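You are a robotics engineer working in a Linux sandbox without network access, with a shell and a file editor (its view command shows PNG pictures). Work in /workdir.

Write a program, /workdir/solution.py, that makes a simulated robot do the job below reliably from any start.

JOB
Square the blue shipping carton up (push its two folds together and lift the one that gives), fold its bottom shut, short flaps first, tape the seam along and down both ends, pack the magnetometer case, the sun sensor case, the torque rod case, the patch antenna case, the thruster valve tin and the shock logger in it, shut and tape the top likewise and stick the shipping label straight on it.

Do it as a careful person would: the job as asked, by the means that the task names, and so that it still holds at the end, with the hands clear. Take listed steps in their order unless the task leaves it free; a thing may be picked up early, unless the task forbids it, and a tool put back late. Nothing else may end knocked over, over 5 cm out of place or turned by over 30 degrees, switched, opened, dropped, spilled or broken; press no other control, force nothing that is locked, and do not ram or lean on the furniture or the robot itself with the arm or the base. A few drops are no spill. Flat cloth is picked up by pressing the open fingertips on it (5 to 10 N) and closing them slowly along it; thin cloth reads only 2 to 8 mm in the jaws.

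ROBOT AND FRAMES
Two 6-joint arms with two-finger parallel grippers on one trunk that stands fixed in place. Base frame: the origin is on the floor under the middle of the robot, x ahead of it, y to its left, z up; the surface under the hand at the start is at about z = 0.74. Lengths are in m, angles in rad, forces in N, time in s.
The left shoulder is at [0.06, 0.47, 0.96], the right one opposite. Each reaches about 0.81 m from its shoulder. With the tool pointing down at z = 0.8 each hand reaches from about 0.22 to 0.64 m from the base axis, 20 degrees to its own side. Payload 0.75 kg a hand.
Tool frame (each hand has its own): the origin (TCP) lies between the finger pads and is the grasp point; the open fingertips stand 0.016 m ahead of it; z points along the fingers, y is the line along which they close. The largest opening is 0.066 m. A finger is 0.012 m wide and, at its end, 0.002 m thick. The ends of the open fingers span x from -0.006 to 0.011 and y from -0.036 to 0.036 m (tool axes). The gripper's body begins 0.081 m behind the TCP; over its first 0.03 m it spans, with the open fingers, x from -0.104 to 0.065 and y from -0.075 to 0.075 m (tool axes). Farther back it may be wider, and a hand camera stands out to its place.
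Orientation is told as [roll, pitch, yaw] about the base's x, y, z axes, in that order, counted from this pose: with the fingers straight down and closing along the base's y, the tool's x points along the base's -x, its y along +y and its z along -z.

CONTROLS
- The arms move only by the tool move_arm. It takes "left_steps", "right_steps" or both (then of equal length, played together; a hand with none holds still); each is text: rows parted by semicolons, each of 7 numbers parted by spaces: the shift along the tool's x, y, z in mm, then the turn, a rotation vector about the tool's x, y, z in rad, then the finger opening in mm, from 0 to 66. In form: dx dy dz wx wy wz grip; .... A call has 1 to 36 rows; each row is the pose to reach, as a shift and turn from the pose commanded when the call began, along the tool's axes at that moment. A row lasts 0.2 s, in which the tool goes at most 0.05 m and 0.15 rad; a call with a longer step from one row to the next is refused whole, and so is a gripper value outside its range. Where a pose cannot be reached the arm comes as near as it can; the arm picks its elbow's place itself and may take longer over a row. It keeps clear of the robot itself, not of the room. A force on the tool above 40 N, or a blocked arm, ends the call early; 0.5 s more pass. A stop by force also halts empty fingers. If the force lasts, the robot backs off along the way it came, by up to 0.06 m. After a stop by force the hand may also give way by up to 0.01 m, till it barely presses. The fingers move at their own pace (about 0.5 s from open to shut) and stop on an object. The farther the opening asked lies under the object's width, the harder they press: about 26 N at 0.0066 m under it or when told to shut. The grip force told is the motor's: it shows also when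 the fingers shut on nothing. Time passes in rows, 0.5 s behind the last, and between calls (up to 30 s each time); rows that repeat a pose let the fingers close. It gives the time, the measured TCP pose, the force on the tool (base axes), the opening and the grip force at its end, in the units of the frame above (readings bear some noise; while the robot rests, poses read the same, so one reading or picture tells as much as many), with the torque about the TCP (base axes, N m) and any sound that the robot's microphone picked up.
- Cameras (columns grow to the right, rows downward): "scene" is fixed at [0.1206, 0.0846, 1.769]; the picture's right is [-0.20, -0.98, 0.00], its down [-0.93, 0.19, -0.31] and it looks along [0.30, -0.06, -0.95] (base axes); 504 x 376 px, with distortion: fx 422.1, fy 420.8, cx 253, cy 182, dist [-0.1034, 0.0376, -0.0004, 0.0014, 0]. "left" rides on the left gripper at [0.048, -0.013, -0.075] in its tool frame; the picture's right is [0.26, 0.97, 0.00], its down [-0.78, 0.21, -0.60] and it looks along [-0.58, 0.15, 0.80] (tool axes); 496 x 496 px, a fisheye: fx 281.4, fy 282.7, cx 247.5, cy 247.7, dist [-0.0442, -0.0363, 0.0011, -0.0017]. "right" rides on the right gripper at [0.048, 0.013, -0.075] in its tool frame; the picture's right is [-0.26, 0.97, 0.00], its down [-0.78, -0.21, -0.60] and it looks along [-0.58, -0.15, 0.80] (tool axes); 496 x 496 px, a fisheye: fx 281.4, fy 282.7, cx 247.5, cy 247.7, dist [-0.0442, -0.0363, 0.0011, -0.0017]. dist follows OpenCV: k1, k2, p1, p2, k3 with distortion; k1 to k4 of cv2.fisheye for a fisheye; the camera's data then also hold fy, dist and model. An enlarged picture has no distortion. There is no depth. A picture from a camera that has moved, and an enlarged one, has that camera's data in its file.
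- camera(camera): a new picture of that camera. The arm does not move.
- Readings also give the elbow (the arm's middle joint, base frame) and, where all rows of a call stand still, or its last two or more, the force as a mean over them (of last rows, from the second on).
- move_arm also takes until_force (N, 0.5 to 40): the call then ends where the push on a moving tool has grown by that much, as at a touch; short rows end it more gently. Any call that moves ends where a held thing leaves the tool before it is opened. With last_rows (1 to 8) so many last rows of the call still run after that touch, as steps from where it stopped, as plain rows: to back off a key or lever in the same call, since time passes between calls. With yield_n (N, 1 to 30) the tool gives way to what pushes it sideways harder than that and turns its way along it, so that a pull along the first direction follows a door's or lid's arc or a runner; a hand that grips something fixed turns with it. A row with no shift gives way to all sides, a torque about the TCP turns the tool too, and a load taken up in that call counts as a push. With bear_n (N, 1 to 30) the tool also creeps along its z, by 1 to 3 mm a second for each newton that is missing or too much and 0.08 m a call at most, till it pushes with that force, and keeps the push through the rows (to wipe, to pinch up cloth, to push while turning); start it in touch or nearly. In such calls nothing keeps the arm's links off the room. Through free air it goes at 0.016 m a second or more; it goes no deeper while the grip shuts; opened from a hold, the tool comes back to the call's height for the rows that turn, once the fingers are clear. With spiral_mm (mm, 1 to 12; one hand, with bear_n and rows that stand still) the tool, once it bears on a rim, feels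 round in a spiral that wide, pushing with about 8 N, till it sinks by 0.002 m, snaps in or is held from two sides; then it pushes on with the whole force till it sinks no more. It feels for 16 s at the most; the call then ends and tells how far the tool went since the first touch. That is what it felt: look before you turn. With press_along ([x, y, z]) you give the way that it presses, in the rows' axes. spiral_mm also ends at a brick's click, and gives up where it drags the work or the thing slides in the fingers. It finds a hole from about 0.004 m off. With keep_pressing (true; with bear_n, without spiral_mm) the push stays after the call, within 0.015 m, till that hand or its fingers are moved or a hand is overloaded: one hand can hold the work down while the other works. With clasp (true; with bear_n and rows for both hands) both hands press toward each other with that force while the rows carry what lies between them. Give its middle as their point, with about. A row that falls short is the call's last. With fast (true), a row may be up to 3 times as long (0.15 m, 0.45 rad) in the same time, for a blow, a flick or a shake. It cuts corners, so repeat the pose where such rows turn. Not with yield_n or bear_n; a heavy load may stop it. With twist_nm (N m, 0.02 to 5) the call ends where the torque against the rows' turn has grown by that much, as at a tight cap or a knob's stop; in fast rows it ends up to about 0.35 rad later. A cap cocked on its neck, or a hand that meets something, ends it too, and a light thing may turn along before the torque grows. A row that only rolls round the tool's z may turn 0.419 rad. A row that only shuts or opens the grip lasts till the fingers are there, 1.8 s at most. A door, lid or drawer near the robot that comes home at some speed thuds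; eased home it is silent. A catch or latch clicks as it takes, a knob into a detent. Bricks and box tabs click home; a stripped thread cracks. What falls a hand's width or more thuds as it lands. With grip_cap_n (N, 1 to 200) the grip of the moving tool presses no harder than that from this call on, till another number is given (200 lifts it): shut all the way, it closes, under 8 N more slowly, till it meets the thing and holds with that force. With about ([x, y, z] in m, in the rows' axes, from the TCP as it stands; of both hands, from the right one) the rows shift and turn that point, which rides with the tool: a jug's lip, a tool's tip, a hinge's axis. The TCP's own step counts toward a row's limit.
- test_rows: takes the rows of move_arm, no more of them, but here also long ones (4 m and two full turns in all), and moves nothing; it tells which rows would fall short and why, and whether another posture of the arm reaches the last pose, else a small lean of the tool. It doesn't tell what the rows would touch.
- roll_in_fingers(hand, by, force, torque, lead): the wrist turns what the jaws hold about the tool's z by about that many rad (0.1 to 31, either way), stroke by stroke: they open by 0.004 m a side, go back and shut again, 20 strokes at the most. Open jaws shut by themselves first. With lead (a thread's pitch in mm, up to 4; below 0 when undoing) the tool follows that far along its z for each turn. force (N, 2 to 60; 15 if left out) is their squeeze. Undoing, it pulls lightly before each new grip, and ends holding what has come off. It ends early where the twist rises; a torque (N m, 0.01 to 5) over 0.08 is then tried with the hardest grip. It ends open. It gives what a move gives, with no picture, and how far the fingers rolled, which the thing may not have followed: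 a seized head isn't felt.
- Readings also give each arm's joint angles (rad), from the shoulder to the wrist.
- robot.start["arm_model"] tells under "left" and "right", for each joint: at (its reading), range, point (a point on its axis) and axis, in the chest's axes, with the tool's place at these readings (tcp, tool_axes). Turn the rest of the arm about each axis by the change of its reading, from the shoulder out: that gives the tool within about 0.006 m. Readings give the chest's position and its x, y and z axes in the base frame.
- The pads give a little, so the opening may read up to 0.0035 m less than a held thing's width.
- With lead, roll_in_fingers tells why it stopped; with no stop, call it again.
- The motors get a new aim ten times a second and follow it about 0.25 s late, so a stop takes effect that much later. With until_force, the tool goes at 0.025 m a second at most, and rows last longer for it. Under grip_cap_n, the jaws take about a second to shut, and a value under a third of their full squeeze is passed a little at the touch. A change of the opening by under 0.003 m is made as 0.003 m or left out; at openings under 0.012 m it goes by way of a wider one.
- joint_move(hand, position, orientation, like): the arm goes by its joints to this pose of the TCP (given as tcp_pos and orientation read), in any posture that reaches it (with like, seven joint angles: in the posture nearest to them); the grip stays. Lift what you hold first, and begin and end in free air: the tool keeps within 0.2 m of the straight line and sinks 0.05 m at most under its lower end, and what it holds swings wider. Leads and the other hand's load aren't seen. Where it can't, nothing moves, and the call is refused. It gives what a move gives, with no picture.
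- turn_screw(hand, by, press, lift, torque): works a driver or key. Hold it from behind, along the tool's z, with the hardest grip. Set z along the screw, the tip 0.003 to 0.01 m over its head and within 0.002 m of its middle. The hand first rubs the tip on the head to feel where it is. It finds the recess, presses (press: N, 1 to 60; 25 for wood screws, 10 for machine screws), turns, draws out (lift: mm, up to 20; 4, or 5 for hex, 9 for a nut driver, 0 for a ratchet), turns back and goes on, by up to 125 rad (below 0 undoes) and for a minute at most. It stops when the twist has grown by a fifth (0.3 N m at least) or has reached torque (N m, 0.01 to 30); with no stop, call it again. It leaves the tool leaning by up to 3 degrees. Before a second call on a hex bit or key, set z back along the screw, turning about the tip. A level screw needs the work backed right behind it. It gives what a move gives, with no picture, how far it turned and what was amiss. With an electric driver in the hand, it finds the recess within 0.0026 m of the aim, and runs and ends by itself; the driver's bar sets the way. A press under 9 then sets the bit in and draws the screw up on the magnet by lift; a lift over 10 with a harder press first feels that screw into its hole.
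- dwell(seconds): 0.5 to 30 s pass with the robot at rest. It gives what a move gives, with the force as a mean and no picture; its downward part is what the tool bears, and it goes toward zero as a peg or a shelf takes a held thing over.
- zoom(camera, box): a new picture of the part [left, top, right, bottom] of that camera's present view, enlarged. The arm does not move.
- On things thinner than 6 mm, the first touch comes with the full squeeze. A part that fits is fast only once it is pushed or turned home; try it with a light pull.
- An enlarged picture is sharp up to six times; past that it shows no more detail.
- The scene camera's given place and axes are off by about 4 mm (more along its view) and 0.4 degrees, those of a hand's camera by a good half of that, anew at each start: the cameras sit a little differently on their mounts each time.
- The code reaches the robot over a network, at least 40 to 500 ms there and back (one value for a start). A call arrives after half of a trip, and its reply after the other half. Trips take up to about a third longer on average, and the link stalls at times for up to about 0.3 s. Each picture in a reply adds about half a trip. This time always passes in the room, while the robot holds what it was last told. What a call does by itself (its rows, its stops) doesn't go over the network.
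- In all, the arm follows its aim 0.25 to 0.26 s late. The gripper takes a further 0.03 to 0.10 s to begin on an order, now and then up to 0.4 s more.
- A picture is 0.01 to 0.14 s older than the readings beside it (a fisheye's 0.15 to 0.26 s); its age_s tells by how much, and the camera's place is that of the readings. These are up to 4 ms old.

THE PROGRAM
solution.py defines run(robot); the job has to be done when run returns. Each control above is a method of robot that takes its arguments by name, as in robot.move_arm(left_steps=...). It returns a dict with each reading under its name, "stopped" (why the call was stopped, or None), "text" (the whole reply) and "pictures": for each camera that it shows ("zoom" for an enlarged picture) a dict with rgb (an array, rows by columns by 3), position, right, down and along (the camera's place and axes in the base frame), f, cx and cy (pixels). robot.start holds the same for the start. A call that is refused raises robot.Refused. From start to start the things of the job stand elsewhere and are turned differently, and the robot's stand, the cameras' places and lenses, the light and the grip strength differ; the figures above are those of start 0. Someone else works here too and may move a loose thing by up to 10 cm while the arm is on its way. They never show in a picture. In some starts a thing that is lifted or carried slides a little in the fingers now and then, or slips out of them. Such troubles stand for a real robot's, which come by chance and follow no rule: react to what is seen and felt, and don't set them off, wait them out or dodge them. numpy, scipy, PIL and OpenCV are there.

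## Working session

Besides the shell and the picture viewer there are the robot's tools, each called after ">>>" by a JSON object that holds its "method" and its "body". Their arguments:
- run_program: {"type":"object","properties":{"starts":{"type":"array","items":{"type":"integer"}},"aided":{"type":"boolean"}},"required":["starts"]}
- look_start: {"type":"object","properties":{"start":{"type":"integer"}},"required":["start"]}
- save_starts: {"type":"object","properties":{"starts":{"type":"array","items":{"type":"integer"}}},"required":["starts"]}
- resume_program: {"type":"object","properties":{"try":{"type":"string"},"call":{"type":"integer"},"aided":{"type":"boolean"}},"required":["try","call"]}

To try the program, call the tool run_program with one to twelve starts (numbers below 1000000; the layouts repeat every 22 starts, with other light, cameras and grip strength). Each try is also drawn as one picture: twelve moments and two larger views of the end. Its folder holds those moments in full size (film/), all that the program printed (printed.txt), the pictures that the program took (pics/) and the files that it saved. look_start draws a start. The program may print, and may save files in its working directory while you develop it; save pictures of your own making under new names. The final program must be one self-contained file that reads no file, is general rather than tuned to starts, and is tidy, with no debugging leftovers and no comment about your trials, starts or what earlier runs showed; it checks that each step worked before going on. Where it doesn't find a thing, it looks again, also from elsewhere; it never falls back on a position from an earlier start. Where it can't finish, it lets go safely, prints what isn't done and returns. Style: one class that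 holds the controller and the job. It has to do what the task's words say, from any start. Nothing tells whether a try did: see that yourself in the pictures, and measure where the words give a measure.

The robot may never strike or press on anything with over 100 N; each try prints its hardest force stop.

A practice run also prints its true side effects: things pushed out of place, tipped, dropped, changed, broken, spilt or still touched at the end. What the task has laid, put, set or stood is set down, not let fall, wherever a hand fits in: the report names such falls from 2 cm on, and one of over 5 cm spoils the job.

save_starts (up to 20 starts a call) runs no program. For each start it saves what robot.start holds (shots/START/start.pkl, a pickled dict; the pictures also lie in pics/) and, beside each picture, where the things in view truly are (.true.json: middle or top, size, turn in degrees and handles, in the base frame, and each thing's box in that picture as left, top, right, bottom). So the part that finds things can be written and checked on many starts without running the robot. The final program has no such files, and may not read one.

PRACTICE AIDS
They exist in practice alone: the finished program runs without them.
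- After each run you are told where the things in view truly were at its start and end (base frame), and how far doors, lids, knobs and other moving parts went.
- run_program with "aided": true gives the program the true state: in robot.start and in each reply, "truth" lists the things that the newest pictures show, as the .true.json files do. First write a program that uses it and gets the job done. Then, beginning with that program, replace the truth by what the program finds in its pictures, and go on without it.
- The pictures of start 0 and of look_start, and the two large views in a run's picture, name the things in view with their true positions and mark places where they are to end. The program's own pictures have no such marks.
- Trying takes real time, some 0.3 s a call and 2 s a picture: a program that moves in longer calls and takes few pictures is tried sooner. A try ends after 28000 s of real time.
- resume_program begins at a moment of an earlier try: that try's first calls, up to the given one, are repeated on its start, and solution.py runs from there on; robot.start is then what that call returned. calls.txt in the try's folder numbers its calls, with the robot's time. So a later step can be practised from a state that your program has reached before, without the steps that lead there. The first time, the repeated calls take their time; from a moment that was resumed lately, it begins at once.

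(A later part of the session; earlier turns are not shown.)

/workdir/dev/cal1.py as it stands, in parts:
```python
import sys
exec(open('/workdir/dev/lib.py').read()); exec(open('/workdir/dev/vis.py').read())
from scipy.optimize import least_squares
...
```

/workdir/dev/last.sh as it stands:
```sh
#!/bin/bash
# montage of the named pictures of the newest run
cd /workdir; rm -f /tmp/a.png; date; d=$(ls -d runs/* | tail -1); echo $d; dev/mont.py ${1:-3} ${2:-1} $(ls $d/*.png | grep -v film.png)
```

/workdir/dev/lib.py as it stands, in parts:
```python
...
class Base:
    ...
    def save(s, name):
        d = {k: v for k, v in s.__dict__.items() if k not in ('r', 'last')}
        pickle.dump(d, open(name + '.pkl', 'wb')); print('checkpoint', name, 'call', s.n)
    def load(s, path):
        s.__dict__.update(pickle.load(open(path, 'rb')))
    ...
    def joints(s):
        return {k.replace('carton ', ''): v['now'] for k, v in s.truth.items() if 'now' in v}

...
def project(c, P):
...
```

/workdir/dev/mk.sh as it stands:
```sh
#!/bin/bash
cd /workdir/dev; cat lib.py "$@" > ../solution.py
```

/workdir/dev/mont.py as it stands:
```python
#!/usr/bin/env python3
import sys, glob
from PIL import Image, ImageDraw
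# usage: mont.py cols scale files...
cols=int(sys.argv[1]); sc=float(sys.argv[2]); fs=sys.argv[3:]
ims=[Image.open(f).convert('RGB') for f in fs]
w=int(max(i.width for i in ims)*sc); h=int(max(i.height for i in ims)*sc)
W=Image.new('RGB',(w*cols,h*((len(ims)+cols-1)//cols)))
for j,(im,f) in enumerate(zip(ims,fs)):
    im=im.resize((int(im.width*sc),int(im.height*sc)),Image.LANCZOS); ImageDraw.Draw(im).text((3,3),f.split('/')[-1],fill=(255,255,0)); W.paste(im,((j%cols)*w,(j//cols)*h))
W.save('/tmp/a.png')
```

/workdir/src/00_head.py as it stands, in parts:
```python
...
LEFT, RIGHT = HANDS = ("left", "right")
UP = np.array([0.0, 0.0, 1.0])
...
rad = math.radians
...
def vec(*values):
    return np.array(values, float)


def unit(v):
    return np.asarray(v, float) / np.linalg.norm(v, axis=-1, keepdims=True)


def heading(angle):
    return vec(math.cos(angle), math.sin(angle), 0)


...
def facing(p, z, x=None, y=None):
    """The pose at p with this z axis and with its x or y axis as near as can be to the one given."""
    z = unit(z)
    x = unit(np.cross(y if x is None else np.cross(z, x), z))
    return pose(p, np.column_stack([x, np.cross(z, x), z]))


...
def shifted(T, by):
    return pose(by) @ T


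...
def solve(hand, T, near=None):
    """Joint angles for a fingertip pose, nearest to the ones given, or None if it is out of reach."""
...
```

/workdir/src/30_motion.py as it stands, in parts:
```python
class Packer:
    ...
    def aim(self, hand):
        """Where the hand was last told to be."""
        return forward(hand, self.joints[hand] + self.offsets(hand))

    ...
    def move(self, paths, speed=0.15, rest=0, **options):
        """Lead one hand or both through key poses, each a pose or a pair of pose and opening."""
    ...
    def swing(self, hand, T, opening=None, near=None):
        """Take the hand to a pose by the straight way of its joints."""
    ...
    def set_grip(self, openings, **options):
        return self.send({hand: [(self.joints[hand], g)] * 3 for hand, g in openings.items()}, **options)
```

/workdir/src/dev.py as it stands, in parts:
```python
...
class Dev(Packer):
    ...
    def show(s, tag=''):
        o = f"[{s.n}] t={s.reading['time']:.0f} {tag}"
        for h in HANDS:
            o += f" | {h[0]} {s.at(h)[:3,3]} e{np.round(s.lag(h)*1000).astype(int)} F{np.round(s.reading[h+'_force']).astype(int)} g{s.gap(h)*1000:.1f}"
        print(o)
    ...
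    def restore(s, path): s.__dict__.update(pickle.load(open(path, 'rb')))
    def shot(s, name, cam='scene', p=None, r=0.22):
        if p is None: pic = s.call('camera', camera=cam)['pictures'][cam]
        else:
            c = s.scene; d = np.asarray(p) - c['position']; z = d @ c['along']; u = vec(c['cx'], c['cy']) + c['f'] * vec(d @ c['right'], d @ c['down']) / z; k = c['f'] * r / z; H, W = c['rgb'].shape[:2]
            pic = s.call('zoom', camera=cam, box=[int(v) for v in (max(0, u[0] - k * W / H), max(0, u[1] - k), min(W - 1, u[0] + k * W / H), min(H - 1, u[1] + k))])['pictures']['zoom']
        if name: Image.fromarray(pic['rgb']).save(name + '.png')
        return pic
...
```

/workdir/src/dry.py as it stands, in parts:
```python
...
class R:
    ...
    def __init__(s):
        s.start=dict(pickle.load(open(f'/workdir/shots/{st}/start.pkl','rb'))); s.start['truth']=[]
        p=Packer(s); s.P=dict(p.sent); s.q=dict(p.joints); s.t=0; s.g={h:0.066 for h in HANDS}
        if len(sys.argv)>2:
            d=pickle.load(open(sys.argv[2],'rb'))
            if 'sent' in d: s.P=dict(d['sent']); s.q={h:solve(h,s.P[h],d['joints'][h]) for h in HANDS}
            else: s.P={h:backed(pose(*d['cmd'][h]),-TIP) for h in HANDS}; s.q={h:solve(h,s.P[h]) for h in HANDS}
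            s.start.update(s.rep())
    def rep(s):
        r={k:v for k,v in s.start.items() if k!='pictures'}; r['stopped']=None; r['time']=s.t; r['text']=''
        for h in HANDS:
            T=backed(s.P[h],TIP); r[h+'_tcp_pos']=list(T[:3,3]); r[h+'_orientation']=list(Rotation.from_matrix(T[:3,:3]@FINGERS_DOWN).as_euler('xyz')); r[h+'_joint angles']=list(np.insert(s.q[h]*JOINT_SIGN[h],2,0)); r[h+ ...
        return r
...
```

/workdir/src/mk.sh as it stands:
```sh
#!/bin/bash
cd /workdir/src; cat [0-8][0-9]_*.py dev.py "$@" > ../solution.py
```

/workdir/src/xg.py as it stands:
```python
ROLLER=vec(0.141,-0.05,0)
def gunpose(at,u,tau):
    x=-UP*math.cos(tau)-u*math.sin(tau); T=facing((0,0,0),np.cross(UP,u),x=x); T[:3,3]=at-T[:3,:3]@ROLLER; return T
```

```bash
cd /workdir; cat > dev/lay.py <<'E'
import json,glob,numpy as np,cv2
ims=[]
for st in range(20):
    T={}
    for f in glob.glob(f'/workdir/shots/{st}/pics/*.true.json'):
        for t in json.load(open(f))['things']: T[t['name']]=t
    im=np.full((300,400,3),255,np.uint8); P=lambda p:(int(200-p[1]*300),int(295-(p[0]-0.0)*300))
    cv2.line(im,P((0.23,0.7)),P((0.23,-0.7)),(0,0,0)); 
    def box(c,s,y,col):
        y=np.radians(y); R=np.array([[np.cos(y),-np.sin(y)],[np.sin(y),np.cos(y)]]); pts=[np.array(c[:2])+R@(np.array(k)*s[:2]/2) for k in ((1,1),(1,-1),(-1,-1),(-1,1))]
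        cv2.polylines(im,[np.array([P(p) for p in pts])],True,col)
    for n,t in T.items():
        if 'size' not in t or 'centre' not in t: continue
        if n=='blue shipping carton':
            y=np.radians(t['yaw']); box(np.array(t['centre'][:2])+0.085*np.array([np.cos(y),np.sin(y)]),np.array([0.41,0.272]),t['yaw'],(255,0,0))
        else: box(t['centre'],np.array(t['size']),t['yaw'],(0,0,255) if 'gun' in n else (0,128,0))
    box((0.375,-0.1),np.array([0.245,0.175]),140,(200,200,0))
    cv2.putText(im,str(st),(5,15),0,0.5,(0,0,0)); ims.append(im)
    g=T.get('red tape gun'); l=T.get('shipping label'); c=T['blue shipping carton']
    print(st,'carton',c['centre'][:2],c['yaw'],'gun',g and (g['centre'][:2],g['yaw']),'label',l and (l['centre'][:2],l['yaw']))
cv2.imwrite('/tmp/a.png',np.vstack([np.hstack(ims[i:i+5]) for i in range(0,20,5)]))
E
python3 dev/lay.py
```

```text
0 carton [0.391, -0.018] -96.0 gun None label ([0.658, -0.363], -92.0)
1 carton [0.402, -0.064] -87.0 gun None label ([0.679, -0.469], -72.0)
2 carton [0.418, 0.073] -103.0 gun None label ([0.696, -0.345], -66.0)Traceback (most recent call last):
  File "/workdir/dev/lay.py", line 19, in <module>
    g=T.get('red tape gun'); l=T.get('shipping label'); c=T['blue shipping carton']
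                                                          ~^^^^^^^^^^^^^^^^^^^^^^^^
KeyError: 'blue shipping carton'
```

View /tmp/a.png

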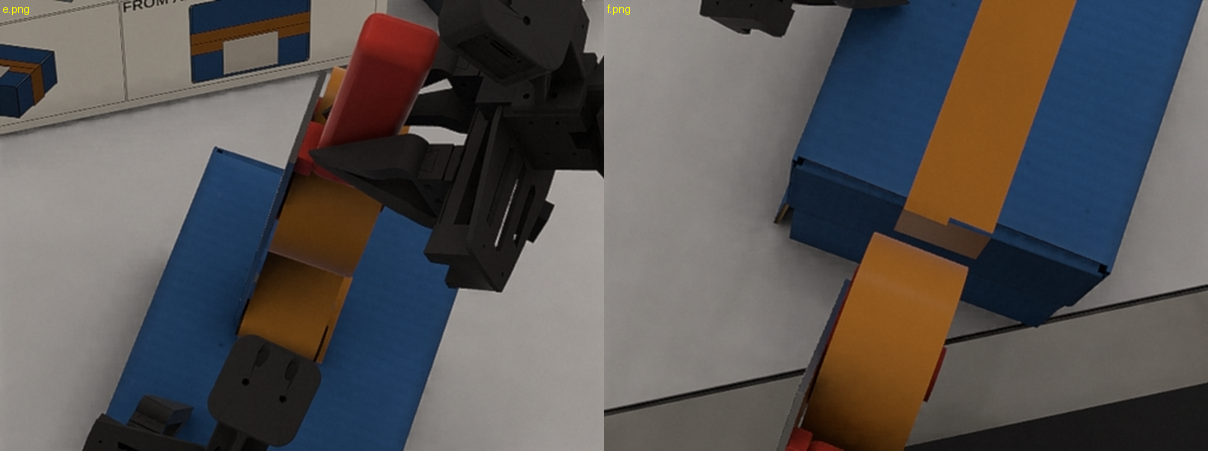

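```bash
cd /workdir; sed -n 1,200p dev/lib.py | grep -n "def project" -A28; python3 - <<'E'
import pickle
d=pickle.load(open('/workdir/shots/3/start.pkl','rb')); print(d.keys()); 
for k,v in d['pictures'].items(): print(k,{a:b for a,b in v.items() if a!='rgb'})
E
```

```text
131:def project(c, P):
132-    P = np.atleast_2d(np.asarray(P, float)) - c['position']
133-    x, y, z = P @ c['right'], P @ c['down'], P @ c['along']
134-    m = c.get('model'); d = c.get('dist')
135-    if m == 'fisheye':
136-        r = np.hypot(x, y) + 1e-12; t = np.arctan2(r, z); k = t * (1 + d[0] * t**2 + d[1] * t**4 + d[2] * t**6 + d[3] * t**8) / r
137-        u, v = x * k, y * k
138-    else:
139-        u, v = x / z, y / z
140-        if m == 'radial':
141-            r2 = u * u + v * v; k = 1 + d[0] * r2 + d[1] * r2**2 + d[4] * r2**3
142-            u, v = u * k + 2 * d[2] * u * v + d[3] * (r2 + 2 * u * u), v * k + d[2] * (r2 + 2 * v * v) + 2 * d[3] * u * v
143-    return np.column_stack([c['cx'] + c['f'] * u, c['cy'] + c.get('fy', c['f']) * v])
144-def rays(c, uv):
145-    uv = np.atleast_2d(np.asarray(uv, float)); m = c.get('model'); d = c.get('dist')
146-    u, v = (uv[:, 0] - c['cx']) / c['f'], (uv[:, 1] - c['cy']) / c.get('fy', c['f']); w = np.ones_like(u)
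147-    if m == 'fisheye':
148-        r = np.hypot(u, v) + 1e-12; t = r.copy()
149-        for _ in range(12): t = np.minimum(r / (1 + d[0] * t**2 + d[1] * t**4 + d[2] * t**6 + d[3] * t**8), 1.4)
150-        u, v, w = u / r * np.sin(t), v / r * np.sin(t), np.cos(t)
151-    elif m == 'radial':
152-        u, v = cv2.undistortPoints(np.column_stack([u, v])[:, None], np.eye(3), np.asarray(d))[:, 0].T
153-    D = np.outer(u, c['right']) + np.outer(v, c['down']) + np.outer(w, c['along'])
154-    return D / np.linalg.norm(D, axis=1)[:, None]
155-def onplane(c, uv, z):
156-    D = rays(c, uv); return c['position'] + D * ((z - c['position'][2]) / D[:, 2])[:, None]
157-def boxat(c, p, r):
158-    u = project(c, p)[0]; k = c['f'] * r / np.linalg.norm(np.asarray(p) - c['position'])
159-    H, W = c['rgb'].shape[:2]
dict_keys(['stopped', 'text', 'time', 'left_tcp_pos', 'left_orientation', 'left_force', 'left_ft_torque', 'left_finger_gap', 'left_grip_force', 'left_joint angles', 'left_elbow', 'right_tcp_pos', 'right_orientation', 'right_force', 'right_ft_torque', 'right_finger_gap', 'right_grip_force', 'right_joint angles', 'right_elbow', 'chest position', 'chest axes', 'pictures', 'arm_model'])
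scene {'position': array([ 0.3022, -0.1946,  1.8116]), 'right': array([ 0.4058, -0.914 ,  0.    ]), 'down': array([-0.885 , -0.3929, -0.2498]), 'along': array([ 0.2284,  0.1014, -0.9683]), 'f': 423.9, 'cx': 253.0, 'cy': 182.0, 'fy': 422.6, 'dist': array([-0.1034,  0.0376, -0.0004,  0.0014,  0.    ]), 'model': 'radial', 'age_s': 0.085}
right {'position': array([ 0.2292, -0.073 ,  1.123 ]), 'right': array([ 0.2549,  0.9669, -0.0155]), 'down': array([ 0.7789, -0.1958,  0.5957]), 'along': array([ 0.573 , -0.1639, -0.803 ]), 'f': 281.4, 'cx': 247.5, 'cy': 247.7, 'fy': 282.7, 'dist': array([-0.0442, -0.0363,  0.0011, -0.0017]), 'model': 'fisheye', 'age_s': 0.198}
left {'position': array([0.2651, 0.1545, 1.1346]), 'right': array([-0.2561,  0.9666,  0.0073]), 'down': array([0.7791, 0.2019, 0.5934]), 'along': array([ 0.5723,  0.1577, -0.8048]), 'f': 281.4, 'cx': 247.5, 'cy': 247.7, 'fy': 282.7, 'dist': array([-0.0442, -0.0363,  0.0011, -0.0017]), 'model': 'fisheye', 'age_s': 0.235}
```

```bash
cd /workdir; cat > dev/lay.py <<'E'
import pickle
exec(open('/workdir/dev/lib.py').read()); import cv2
ims=[]
for st in range(20):
    c=pickle.load(open(f'/workdir/shots/{st}/start.pkl','rb'))['pictures']['scene']
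    v,u=np.mgrid[:280,:400]; X=np.c_[1.0-v.ravel()/300,(200-u.ravel())/300,np.full(u.size,0.75)]
    U=project(c,X).astype(np.float32).reshape(280,400,2); im=cv2.remap(c['rgb'],U[...,0],U[...,1],cv2.INTER_LINEAR)
    im=np.clip(im*1.3,0,255).astype(np.uint8); P=lambda p:(int(200-p[1]*300),int((1-p[0])*300))
    y=np.radians(140); R=np.array([[np.cos(y),-np.sin(y)],[np.sin(y),np.cos(y)]]); pts=[np.array((0.375,-0.1))+R@(np.array(k)*(0.122,0.087)) for k in ((1,1),(1,-1),(-1,-1),(-1,1))]
    cv2.polylines(im,[np.array([P(p) for p in pts])],True,(0,255,255)); cv2.putText(im,str(st),(5,15),0,0.5,(255,255,0)); ims.append(im)
Image.fromarray(np.vstack([np.hstack(ims[i:i+5]) for i in range(0,20,5)])).save('/tmp/a.png')
E
python3 dev/lay.py
```

```text
(no output)
```

View /tmp/a.png

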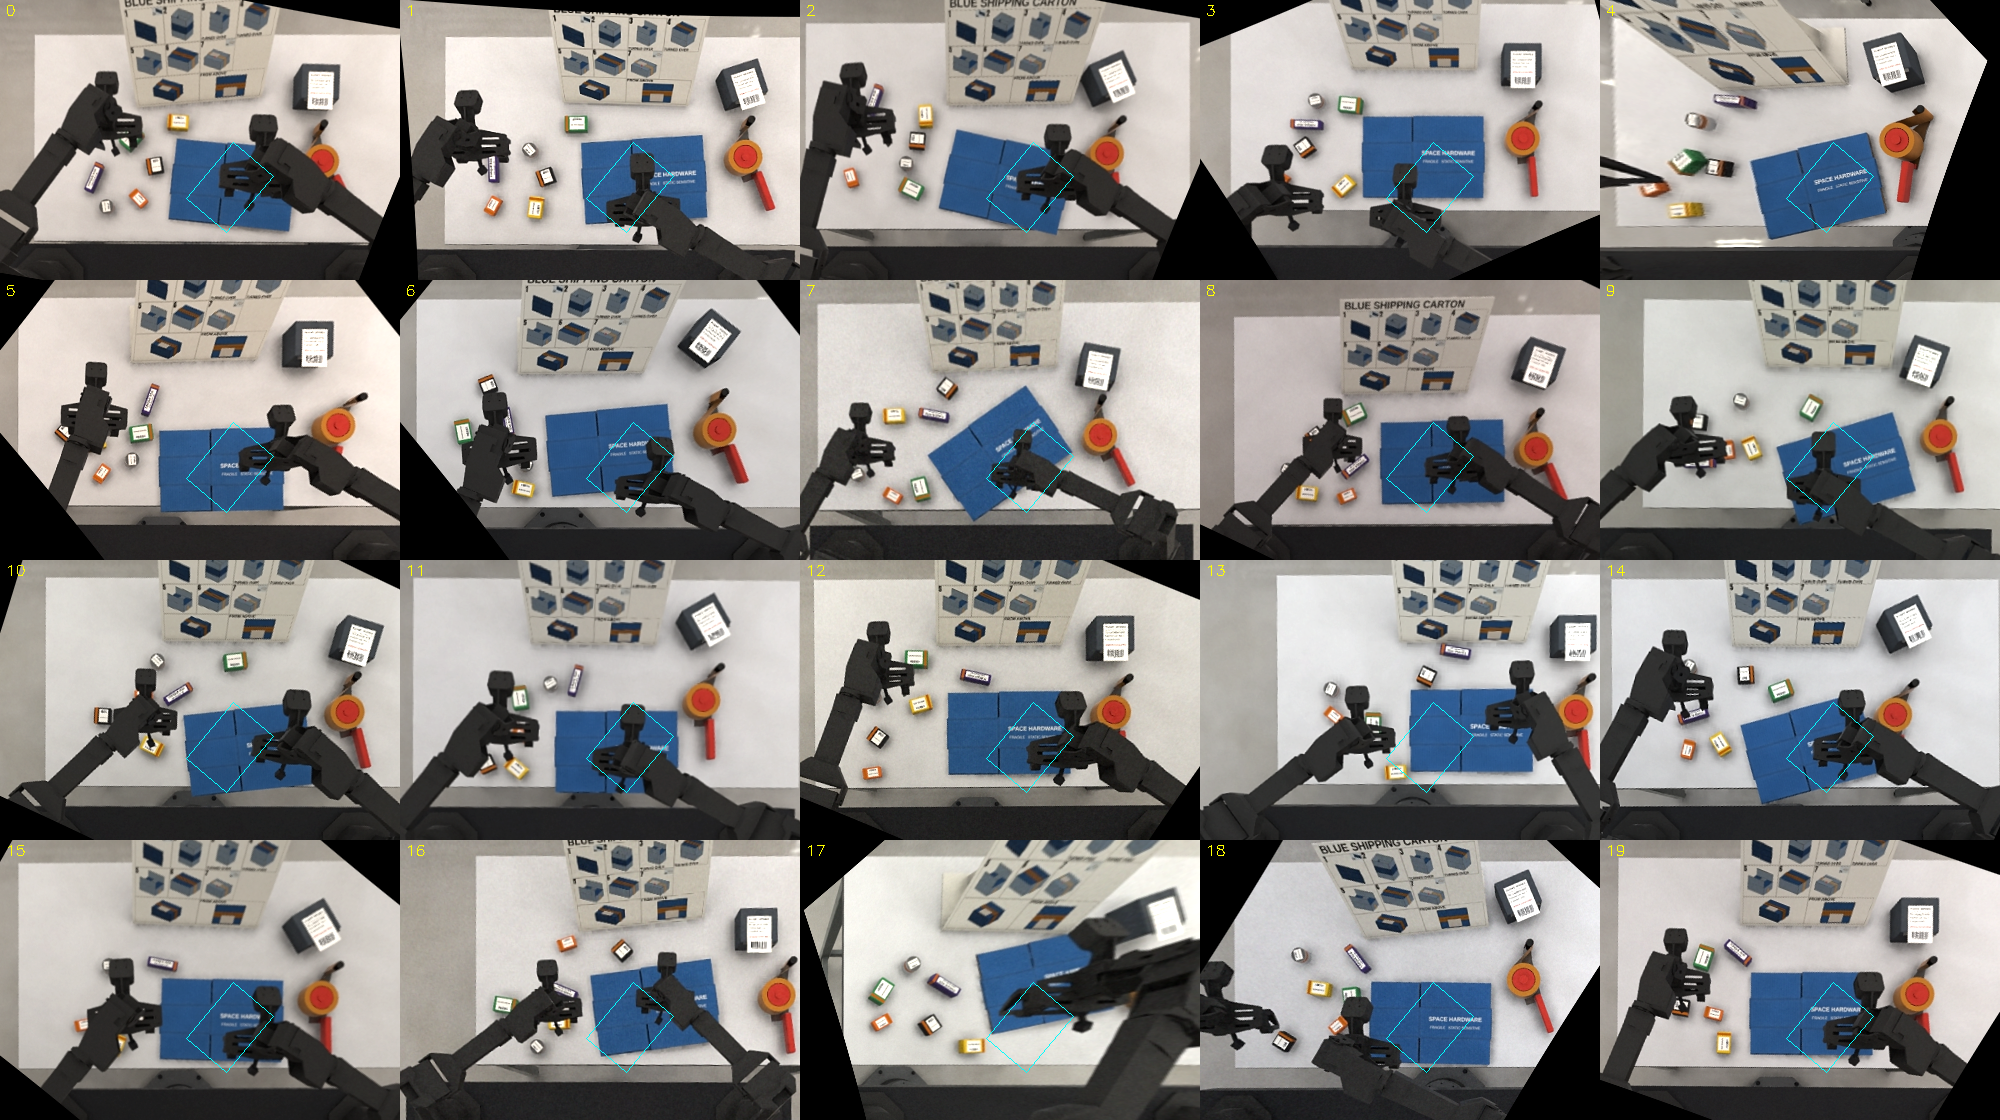

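```bash
cd /workdir/src; cat > x9.py <<'E'
def run(robot):
    s = Dev(robot); s.restore('/workdir/runs/048_start2/t7.pkl')
    d = heading(rad(24)); Lc = vec(0.696, -0.345, 0.815); E = Lc - d * 0.057; side = np.cross(UP, d)
    def P(a, b, p): return facing(E + d * a + UP * b, d * math.cos(rad(p)) - UP * math.sin(rad(p)), x=side)
    s.move({RIGHT: shifted(s.aim(RIGHT), vec(-0.05, -0.1, 0.03))})
    T = P(-0.06, 0.06, 35); print(solve(RIGHT, T)); s.swing(RIGHT, T, 0.066); s.shot('a', RIGHT)
    s.move({RIGHT: P(-0.035, 0.01, 35)}); s.show(); s.shot('b', RIGHT); s.rep('c', E, 0.12); s.save('l0')
    s.move({RIGHT: (P(-0.01, 0.0, 35), 0.024)}); s.move({RIGHT: P(0.012, -0.003, 35)}, speed=0.03); s.show(); s.shot('d', RIGHT)
    s.set_grip({RIGHT: 0}); s.show(); s.shot('e', RIGHT); print(s.truth['shipping label'])
    s.move({RIGHT: P(0.0, 0.02, 35)}, speed=0.03); s.show(); s.shot('f', RIGHT); print(s.truth['shipping label'])
    s.move({RIGHT: P(-0.03, 0.07, 35)}, speed=0.03); s.show(); s.shot('g', RIGHT); print(s.truth['shipping label'])
    s.move({RIGHT: P(-0.1, 0.14, 35)}, speed=0.05); s.show(); s.shot('h', RIGHT); s.rep('i', E + UP * 0.1 - d * 0.05, 0.16); print(s.truth['shipping label']); s.save('l1')
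E
./mk.sh xg.py x9.py;  ./dry.py 2 /workdir/runs/048_start2/t7.pkl | cut -c1-200 | head -3
```

```text
[ 0.015  0.367  2.026 -1.105 -0.368  2.408]
[276] t=12  | l [0.508 0.137 1.03 ] e[ 1  1 11] F[ 0  0 -1] g66.0 | r [ 0.618 -0.379  0.835] e[ 6  4 10] F[0 0 0] g66.0
[277] t=12  | l [0.508 0.137 1.03 ] e[ 1  1 11] F[ 0  0 -1] g66.0 | r [ 0.618 -0.379  0.835] e[ 6  4 10] F[0 0 0] g66.0
```

>>> {"method": "resume_program", "body": {"try": "048_start2", "call": 271, "aided": true}}

```text
start 2: the program ran to its end; ended at 491 s after 19 calls; force stops 0; side effects: ship label is still touched; picture: runs/051_start2/film.png
truly, at the start (base frame, m): blue shipping carton middle [0.418, 0.073, 0.742], turned -103.0 degrees; magnetometer case middle [0.372, 0.307, 0.754], turned 64.0 degrees; blue shipping carton inside top [0.374, 0.083, 0.828], turned -103.0 degrees; sun sensor case middle [0.615, 0.26, 0.753], turned -177.0 degrees; torque rod case middle [0.668, 0.43, 0.754], turned -19.0 degrees; patch antenna case middle [0.534, 0.288, 0.751], turned 175.0 degrees; thruster valve tin middle [0.454, 0.323, 0.756], turned -95.0 degrees; shock logger middle [0.411, 0.509, 0.75], turned -163.0 degrees; shipping label middle [0.696, -0.345, 0.815], turned -66.0 degrees; blue shipping carton back bottom flap middle [0.288, -0.072, 0.752], turned to 0.0 degrees (shut 90.0, open 0.0); blue shipping carton back wall middle [0.38, -0.093, 0.752], turned to 178.0 degrees (shut 90.0, open 0.0); blue shipping carton front bottom flap middle [0.326, 0.094, 0.742], turned to 0.0 degrees (shut 90.0, open 0.0); blue shipping carton left bottom flap middle [0.338, 0.127, 0.749], turned to 0.0 degrees (shut 90.0, open 0.0); blue shipping carton back top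 flap middle [0.471, -0.114, 0.752], turned to 0.0 degrees (shut 90.0, open 0.0); blue shipping carton left wall middle [0.426, 0.107, 0.749], turned to 2.0 degrees (shut 90.0, open 0.0); blue shipping carton front top flap middle [0.509, 0.052, 0.742], turned to 0.0 degrees (shut 90.0, open 0.0)
truly, at the end (base frame, m): blue shipping carton middle [0.341, -0.113, 0.876], turned -33.0 degrees; magnetometer case middle [0.372, 0.307, 0.754], turned 64.0 degrees; blue shipping carton inside top [0.389, -0.041, 0.921], turned -33.0 degrees; sun sensor case middle [0.615, 0.26, 0.753], turned -177.0 degrees; torque rod case middle [0.668, 0.43, 0.754], turned -19.0 degrees; patch antenna case middle [0.534, 0.288, 0.751], turned 175.0 degrees; thruster valve tin middle [0.454, 0.323, 0.756], turned -95.0 degrees; shock logger middle [0.411, 0.509, 0.75], turned -163.0 degrees; shipping label middle [0.578, -0.396, 0.92], turned -65.0 degrees; blue shipping carton back wall middle [0.431, 0.035, 0.876], turned to 87.9 degrees (shut 90.0, open 0.0); blue shipping carton back bottom flap middle [0.407, -0.001, 0.927], turned to 90.3 degrees (shut 90.0, open 0.0); red tape gun middle [0.445, -0.337, 0.769], turned 6.0 degrees; blue shipping carton left bottom flap middle [0.321, 0.006, 0.921], turned to 92.6 degrees (shut 90.0, open 0.0); blue shipping carton right bottom flap middle [0.451, -0.084, 0.922], turned to 91.2 degrees (shut 90.0, open 0.0); label feeder middle [0.72, -0.335, 0.777], turned -66.0 degrees; blue shipping carton back top flap middle [0.431, 0.036, 0.783], turned to -0.7 degrees (shut 90.0, open 0.0)
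truly, parts that move: blue shipping carton back bottom flap turns from 90 (shut) to 0 (open) degrees: 0 at the start, 0 to 90.3 on the way, 90.3 at the end; blue shipping carton back wall turns from 90 (shut) to 0 (open) degrees: 178 at the start, 87.9 to 178 on the way, 87.9 at the end; blue shipping carton front bottom flap turns from 90 (shut) to 0 (open) degrees: 0 at the start, 0 to 90 on the way, 90 at the end; blue shipping carton left bottom flap turns from 90 (shut) to 0 (open) degrees: 0 at the start, 0 to 92.6 on the way, 92.6 at the end; blue shipping carton back top flap turns from 90 (shut) to 0 (open) degrees: 0 at the start, -0.7 to 0 on the way, -0.7 at the end; blue shipping carton left wall turns from 90 (shut) to 0 (open) degrees: 2 at the start, 2 to 92.1 on the way, 92.1 at the end; blue shipping carton front top flap turns from 90 (shut) to 0 (open) degrees: 0 at the start, 0 to 0 on the way, 0 at the end; blue shipping carton right bottom flap turns from 90 (shut) to 0 (open) degrees: 91.2 at the start, 91.2 to 91.2 on the way, 91.2 at the end
[ 0.015  0.367  2.026 -1.105 -0.368  2.408]
[276] t=476  | l [0.509 0.137 1.019] e[1 0 0] F[-2  1  0] g40.0 | r [ 0.611 -0.381  0.827] e[-1  2  2] F[-4  0  3] g65.9
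[277] t=476  | l [0.509 0.137 1.019] e[1 0 0] F[-2  1  0] g40.0 | r [ 0.611 -0.381  0.827] e[-1  2  2] F[-4  0  3] g65.9
c carton ([0.341, -0.113, 0.876], -33.0, 90) lw=92 rw=92 bw=88 ltf=-0 rbf=91 lbf=93 bbf=90 btf=-1 rtf=0 fbf=90 ftf=1 gun ([0.445, -0.337, 0.769], 6.0, 0)
checkpoint l0 call 278
[280] t=480  | l [0.509 0.137 1.019] e[1 0 0] F[-1  1  0] g40.0 | r [ 0.655 -0.363  0.812] e[0 0 0] F[-6  1  2] g23.6
[282] t=482  | l [0.509 0.137 1.018] e[1 0 0] F[0 0 0] g40.0 | r [ 0.66  -0.361  0.827] e[ 5  2 15] F[-9 -2 11] g0.2
{'name': 'shipping label', 'centre': [0.699, -0.343, 0.826], 'size': [0.076, 0.114, 0.0], 'yaw': -65.0, 'tilt': 0, 'foot_top_z': [0.815, 0.836]}
[284] t=484  | l [0.509 0.137 1.018] e[1 0 0] F[-2  0  0] g40.0 | r [ 0.643 -0.369  0.832] e[-1 -1 -3] F[ 5  2 -4] g0.2
{'name': 'shipping label', 'centre': [0.683, -0.351, 0.828], 'size': [0.076, 0.114, 0.0], 'yaw': -65.0, 'tilt': 4, 'foot_top_z': [0.815, 0.841]}
[286] t=487  | l [0.509 0.137 1.018] e[1 0 0] F[-1  0  0] g40.0 | r [ 0.615 -0.382  0.881] e[-2 -2 -4] F[ 5  0 -2] g0.2
{'name': 'shipping label', 'centre': [0.645, -0.369, 0.853], 'size': [0.076, 0.114, 0.0], 'yaw': -65.0, 'tilt': 44, 'foot_top_z': [0.815, 0.89]}
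[288] t=490  | l [0.509 0.137 1.018] e[1 0 0] F[-1  0  0] g40.0 | r [ 0.55  -0.409  0.95 ] e[-3  0 -5] F[ 6  0 -2] g0.2
[289] t=490  | l [0.509 0.137 1.018] e[1 0 0] F[-1  0  0] g40.0 | r [ 0.55  -0.409  0.95 ] e[-3  0 -5] F[ 6  0 -2] g0.2
i carton ([0.341, -0.113, 0.876], -33.0, 90) lw=92 rw=92 bw=88 ltf=-0 rbf=91 lbf=93 bbf=90 btf=-1 rtf=0 fbf=90 ftf=1 gun ([0.445, -0.337, 0.769], 6.0, 0)
{'name': 'shipping label', 'centre': [0.578, -0.396, 0.92], 'size': [0.076, 0.114, 0.0], 'yaw': -65.0, 'tilt': 47, 'foot_top_z': [0.88, 0.96]}
checkpoint l1 call 290
```

```bash
/workdir/dev/last.sh 3 1
```

```text
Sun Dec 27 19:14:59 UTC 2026
runs/051_start2
```

View /tmp/a.png

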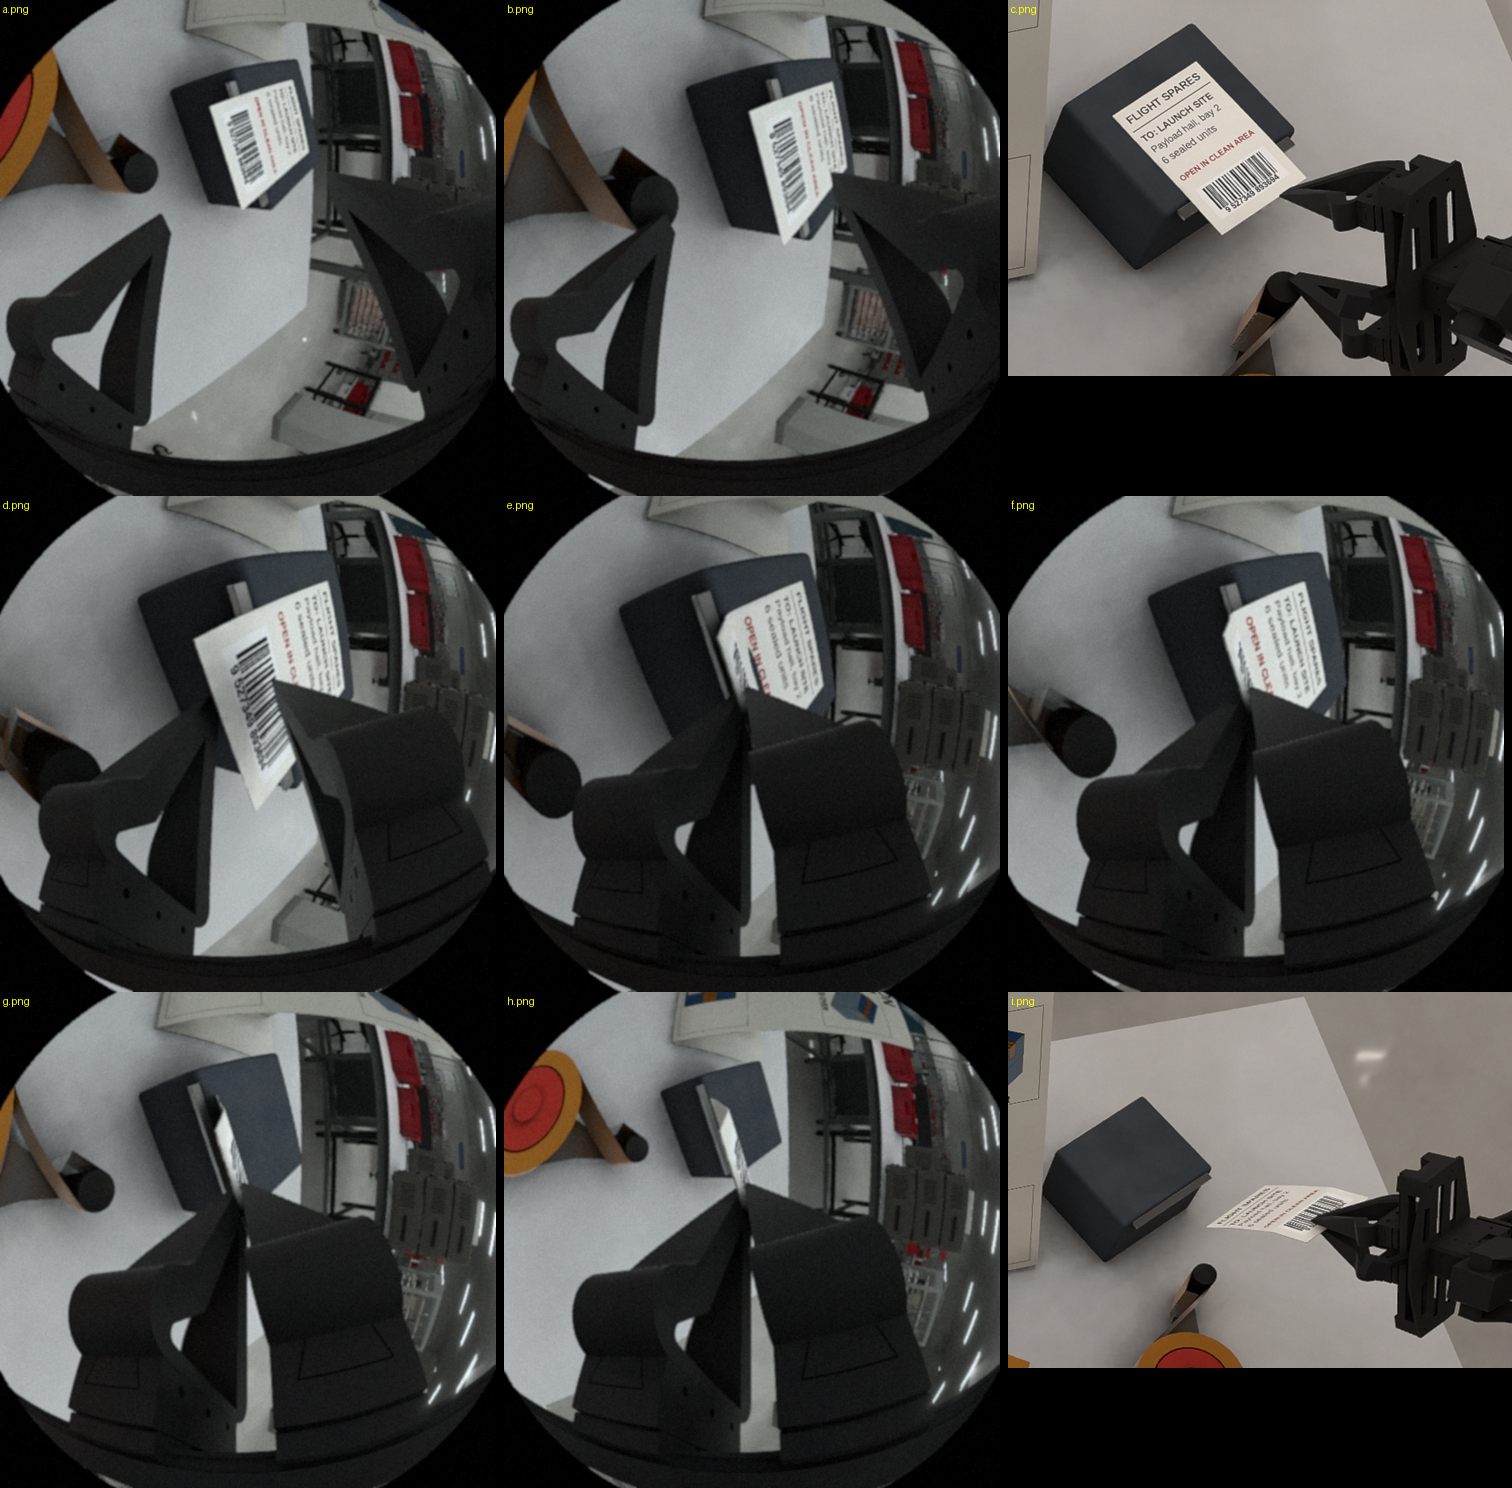

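```bash
cd /workdir/src; cat > x10.py <<'E'
def run(robot):
    s = Dev(robot); s.restore('/workdir/runs/051_start2/l1.pkl')
    u = heading(rad(147)); w = -np.cross(UP, u); C = vec(0.389, -0.041, 0.9285); Lc = C - w * 0.042; F = Lc + u * 0.057
    def P(h, p=25, back=0): return facing(F - u * (math.sqrt(0.01 - h * h) + back) + UP * h, u * math.cos(rad(p)) - UP * math.sin(rad(p)), x=np.cross(UP, u))
    def rep(n=None):
        s.show(); s.shot(n, 'scene', Lc, 0.1); t = s.truth['shipping label']; print('  label', np.round(np.array([u, w, UP]) @ (np.array(t['centre']) - Lc) * 1000), t['yaw'], t['tilt'], t['foot_top_z'])
    s.move({RIGHT: shifted(s.aim(RIGHT), vec(-0.05, 0, 0.08))})
    T = shifted(P(0.06), UP * 0.03); q = solve(RIGHT, T); print(q, s.joints[RIGHT]); s.swing(RIGHT, T); rep('a')
    s.move({RIGHT: P(0.06)}, speed=0.04); rep()
    s.move({RIGHT: [P(h) for h in (0.05, 0.04, 0.03)]}, speed=0.03); rep()
    s.move({RIGHT: [P(h) for h in (0.02, 0.012)]}, speed=0.03); rep('b'); s.shot('b2', RIGHT); s.save('l2')
    z = -UP * math.cos(rad(40)) - unit(w + u * 0.6) * math.sin(rad(40)); Q = lambda a, h: facing(Lc + u * a + UP * h, z, x=u)
    s.swing(LEFT, Q(0.038, 0.05), 0); s.move({LEFT: [Q(0.038, -0.008)]}, speed=0.04); rep('c')
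    s.move({LEFT: [Q(0.038, 0.02), Q(0.005, 0.02), Q(0.005, -0.008)]}, speed=0.04); rep()
    s.set_grip({RIGHT: 0.012}); rep('d')
    s.move({RIGHT: P(0.012, 25, 0.03)}, speed=0.03); rep('e'); s.move({RIGHT: P(0.03, 25, 0.08)}, speed=0.05); rep()
    s.move({LEFT: [Q(0.005, 0.03), Q(-0.038, 0.03), Q(-0.038, -0.008)]}, speed=0.04); rep(); s.move({LEFT: Q(0.08, 0.1)}); rep('f'); s.shot('g', RIGHT); s.save('l3')
E
./mk.sh xg.py x10.py;  ./dry.py 2 /workdir/runs/051_start2/l1.pkl | cut -c1-200 | sed -n '1p;$p'
```

```text
Traceback (most recent call last):
  File "/workdir/src/./dry.py", line 36, in <module>
    os.makedirs('/tmp/dry',exist_ok=True); os.chdir('/tmp/dry'); r=R(); M['run'](r); print('dry ok',r.t)
                                                                        ~~~~~~~~^^^
  File "/workdir/solution.py", line 334, in run
    s.move({RIGHT: shifted(s.aim(RIGHT), vec(-0.05, 0, 0.08))})
    ~~~~~~^^^^^^^^^^^^^^^^^^^^^^^^^^^^^^^^^^^^^^^^^^^^^^^^^^^^^
  File "/workdir/solution.py", line 274, in move
    raise Failed(f"the {hand} hand can't reach {np.round(T[:3, 3], 2)}")
<run_path>.Failed: the right hand can't reach [ 0.54 -0.41  0.98]
```

```bash
cd /workdir/src; sed -i 's/    s.move({RIGHT: shifted(s.aim(RIGHT), vec(-0.05, 0, 0.08))})/    print(s.joints[RIGHT], s.read_joints(RIGHT))/' x10.py; ./mk.sh xg.py x10.py;  ./dry.py 2 /workdir/runs/051_start2/l1.pkl | cut -c1-200 | sed -n '1,2p;$p'
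```

```text
[-0.025  0.092  2.103 -1.669 -0.395  2.957] [-0.03   0.057  2.11  -1.673 -0.402  2.963]
[ 0.512  0.827  0.775  1.074  1.991 -0.248] [-0.025  0.092  2.103 -1.669 -0.395  2.957]
  label [-352. -153.   -8.] -65.0 47 [0.88, 0.96]Traceback (most recent call last):
  File "/workdir/src/./dry.py", line 36, in <module>
    os.makedirs('/tmp/dry',exist_ok=True); os.chdir('/tmp/dry'); r=R(); M['run'](r); print('dry ok',r.t)
                                                                        ~~~~~~~~^^^
  File "/workdir/solution.py", line 343, in run
    s.move({RIGHT: P(0.012, 25, 0.03)}, speed=0.03); rep('e'); s.move({RIGHT: P(0.03, 25, 0.08)}, speed=0.05); rep()
                                                               ~~~~~~^^^^^^^^^^^^^^^^^^^^^^^^^^^^^^^^^^^^^^^^
  File "/workdir/solution.py", line 274, in move
    raise Failed(f"the {hand} hand can't reach {np.round(T[:3, 3], 2)}")
<run_path>.Failed: the right hand can't reach [ 0.45 -0.13  0.95]
```

```bash
cd /workdir/src; sed -i 's/P(0.03, 25, 0.08)/P(0.04, 35, 0.045)/; s/    print(s.joints\[RIGHT\], s.read_joints(RIGHT))/    s.swing(RIGHT, facing((0.5, -0.36, 1.08), vec(0.5, 0.5, -0.7), x=(-1, 1, 0)), near=s.joints[RIGHT] * vec(1, 1, 1, -1, -2, 0)); print(s.joints[RIGHT])/' x10.py; ./mk.sh xg.py x10.py;  ./dry.py 2 /workdir/runs/051_start2/l1.pkl | cut -c1-200 | sed -n '1,2p;$p'
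```

```text
[ 0.012 -0.088  1.771  0.667  0.927  0.515]
[ 0.512  0.827  0.775  1.074  1.991 -0.248] [ 0.012 -0.088  1.771  0.667  0.927  0.515]
dry ok 32.1
```

>>> {"method": "resume_program", "body": {"try": "051_start2", "call": 290, "aided": true}}

```text
start 2: the program ran to its end; ended at 526 s after 26 calls; force stops 0; side effects: none; picture: runs/052_start2/film.png
truly, at the start (base frame, m): blue shipping carton middle [0.418, 0.073, 0.742], turned -103.0 degrees; magnetometer case middle [0.372, 0.307, 0.754], turned 64.0 degrees; blue shipping carton inside top [0.374, 0.083, 0.828], turned -103.0 degrees; sun sensor case middle [0.615, 0.26, 0.753], turned -177.0 degrees; torque rod case middle [0.668, 0.43, 0.754], turned -19.0 degrees; patch antenna case middle [0.534, 0.288, 0.751], turned 175.0 degrees; thruster valve tin middle [0.454, 0.323, 0.756], turned -95.0 degrees; shock logger middle [0.411, 0.509, 0.75], turned -163.0 degrees; shipping label middle [0.696, -0.345, 0.815], turned -66.0 degrees; blue shipping carton back bottom flap middle [0.288, -0.072, 0.752], turned to 0.0 degrees (shut 90.0, open 0.0); blue shipping carton back wall middle [0.38, -0.093, 0.752], turned to 178.0 degrees (shut 90.0, open 0.0); blue shipping carton front bottom flap middle [0.326, 0.094, 0.742], turned to 0.0 degrees (shut 90.0, open 0.0); blue shipping carton left bottom flap middle [0.338, 0.127, 0.749], turned to 0.0 degrees (shut 90.0, open 0.0); blue shipping carton back top flap middle [0.471, -0.114, 0.752], turned to 0.0 degrees (shut 90.0, open 0.0); blue shipping carton left wall middle [0.426, 0.107, 0.749], turned to 2.0 degrees (shut 90.0, open 0.0); blue shipping carton front top flap middle [0.509, 0.052, 0.742], turned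 to 0.0 degrees (shut 90.0, open 0.0)
truly, at the end (base frame, m): blue shipping carton middle [0.329, -0.108, 0.876], turned -34.0 degrees; magnetometer case middle [0.372, 0.307, 0.754], turned 64.0 degrees; blue shipping carton inside top [0.377, -0.036, 0.921], turned -34.0 degrees; sun sensor case middle [0.615, 0.26, 0.753], turned -177.0 degrees; torque rod case middle [0.668, 0.43, 0.754], turned -19.0 degrees; patch antenna case middle [0.534, 0.288, 0.751], turned 175.0 degrees; thruster valve tin middle [0.454, 0.323, 0.756], turned -95.0 degrees; shock logger middle [0.411, 0.509, 0.75], turned -163.0 degrees; shipping label middle [0.363, -0.068, 0.93], turned 57.0 degrees; blue shipping carton right bottom flap middle [0.439, -0.079, 0.922], turned to 91.2 degrees (shut 90.0, open 0.0); blue shipping carton right wall middle [0.476, -0.102, 0.876], turned to 92.1 degrees (shut 90.0, open 0.0); blue shipping carton front bottom flap middle [0.353, -0.072, 0.927], turned to 90.0 degrees (shut 90.0, open 0.0); blue shipping carton left bottom flap middle [0.31, 0.011, 0.921], turned to 92.5 degrees (shut 90.0, open 0.0); blue shipping carton back bottom flap middle [0.396, 0.004, 0.927], turned to 90.1 degrees (shut 90.0, open 0.0); blue shipping carton left wall middle [0.273, 0.034, 0.876], turned to 92.1 degrees (shut 90.0, open 0.0); blue shipping carton back wall middle [0.42, 0.04, 0.876], turned to 87.9 degrees (shut 90.0, open 0.0)
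truly, parts that move: blue shipping carton back bottom flap turns from 90 (shut) to 0 (open) degrees: 0 at the start, 0 to 90.3 on the way, 90.1 at the end; blue shipping carton back wall turns from 90 (shut) to 0 (open) degrees: 178 at the start, 87.9 to 178 on the way, 87.9 at the end; blue shipping carton front bottom flap turns from 90 (shut) to 0 (open) degrees: 0 at the start, 0 to 90 on the way, 90 at the end; blue shipping carton left bottom flap turns from 90 (shut) to 0 (open) degrees: 0 at the start, 0 to 92.6 on the way, 92.5 at the end; blue shipping carton back top flap turns from 90 (shut) to 0 (open) degrees: 0 at the start, -0.7 to 0 on the way, -0.7 at the end; blue shipping carton left wall turns from 90 (shut) to 0 (open) degrees: 2 at the start, 2 to 92.1 on the way, 92.1 at the end; blue shipping carton front top flap turns from 90 (shut) to 0 (open) degrees: 0 at the start, 0 to 0 on the way, 0 at the end; blue shipping carton right wall turns from 90 (shut) to 0 (open) degrees: 92.1 at the start, 92.1 to 92.1 on the way, 92.1 at the end
[ 0.012 -0.088  1.771  0.667  0.927  0.515]
[ 0.512  0.827  0.775  1.074  1.991 -0.248] [ 0.012 -0.088  1.771  0.667  0.927  0.515]
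[292] t=498  | l [0.509 0.137 1.018] e[ 1  0 -1] F[0 1 0] g40.0 | r [ 0.384 -0.089  1.02 ] e[-2 -1  1] F[-9 -4 -2] g0.2
  label [ 8.  5. 64.] 58.0 39 [0.96, 1.025]
[294] t=500  | l [0.509 0.137 1.018] e[ 1  0 -1] F[0 0 0] g40.0 | r [ 0.384 -0.088  0.988] e[-1  0 -1] F[1 0 1] g0.2
  label [ 9.  6. 32.] 58.0 38 [0.929, 0.994]
[296] t=502  | l [0.509 0.137 1.018] e[ 1  0 -1] F[-1  0  0] g40.0 | r [ 0.4   -0.098  0.96 ] e[ 1 -1  1] F[-9 -4  0] g0.2
  label [-2.  6. 18.] 58.0 19 [0.929, 0.966]
[298] t=504  | l [0.509 0.137 1.018] e[ 1  0 -1] F[-1  0  0] g40.0 | r [ 0.402 -0.1    0.939] e[ 0 -1 -1] F[ 1 -1  3] g0.2
  label [-3.  6.  9.] 58.0 0 [0.929, 0.946]
checkpoint l2 call 300
[302] t=510  | l [ 0.335 -0.057  0.931] e[ 0 -2 11] F[ 0  2 12] g0.0 | r [ 0.402 -0.101  0.939] e[ 0 -2 -1] F[-2 -2  4] g0.2
  label [-4.  5.  9.] 58.0 0 [0.929, 0.945]
[304] t=514  | l [ 0.364 -0.073  0.932] e[ 2  1 11] F[-1  2 10] g0.0 | r [ 0.402 -0.101  0.939] e[ 0 -2 -1] F[-1 -1  5] g0.2
  label [-4.  5.  9.] 58.0 0 [0.929, 0.945]
[306] t=516  | l [ 0.364 -0.073  0.932] e[ 2  0 11] F[ 1  4 12] g0.0 | r [ 0.402 -0.101  0.938] e[ 0 -2 -3] F[-4 -3  2] g12.1
  label [-5.  5.  5.] 58.0 0 [0.929, 0.937]
[308] t=518  | l [ 0.364 -0.073  0.932] e[ 2  0 11] F[ 0  2 11] g0.0 | r [ 0.427 -0.117  0.943] e[ 0 -1  3] F[-10  -4   0] g12.2
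  label [-5.  5.  2.] 58.0 0 [0.929, 0.931]
[310] t=519  | l [ 0.364 -0.074  0.932] e[ 2  0 11] F[ 0  2 12] g0.0 | r [ 0.431 -0.121  0.97 ] e[-2 -1  1] F[ 0 -1 -3] g12.2
  label [-5.  5.  2.] 58.0 0 [0.929, 0.931]
[312] t=524  | l [ 0.4   -0.099  0.932] e[ 2 -2 11] F[ 3 -3 12] g0.0 | r [ 0.431 -0.119  0.973] e[-2  0  4] F[ 0  1 -2] g12.2
  label [-7.  2.  2.] 58.0 0 [0.929, 0.93]
[314] t=526  | l [ 0.299 -0.033  1.028] e[ 0 -1  0] F[ 4 -6  1] g0.0 | r [ 0.431 -0.119  0.973] e[-2  0  5] F[ 2  0 -2] g12.2
  label [7. 5. 2.] 57.0 0 [0.929, 0.93]
checkpoint l3 call 316
```

```bash
/workdir/dev/last.sh 4 0.9
```

```text
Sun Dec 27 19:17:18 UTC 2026
runs/052_start2
```

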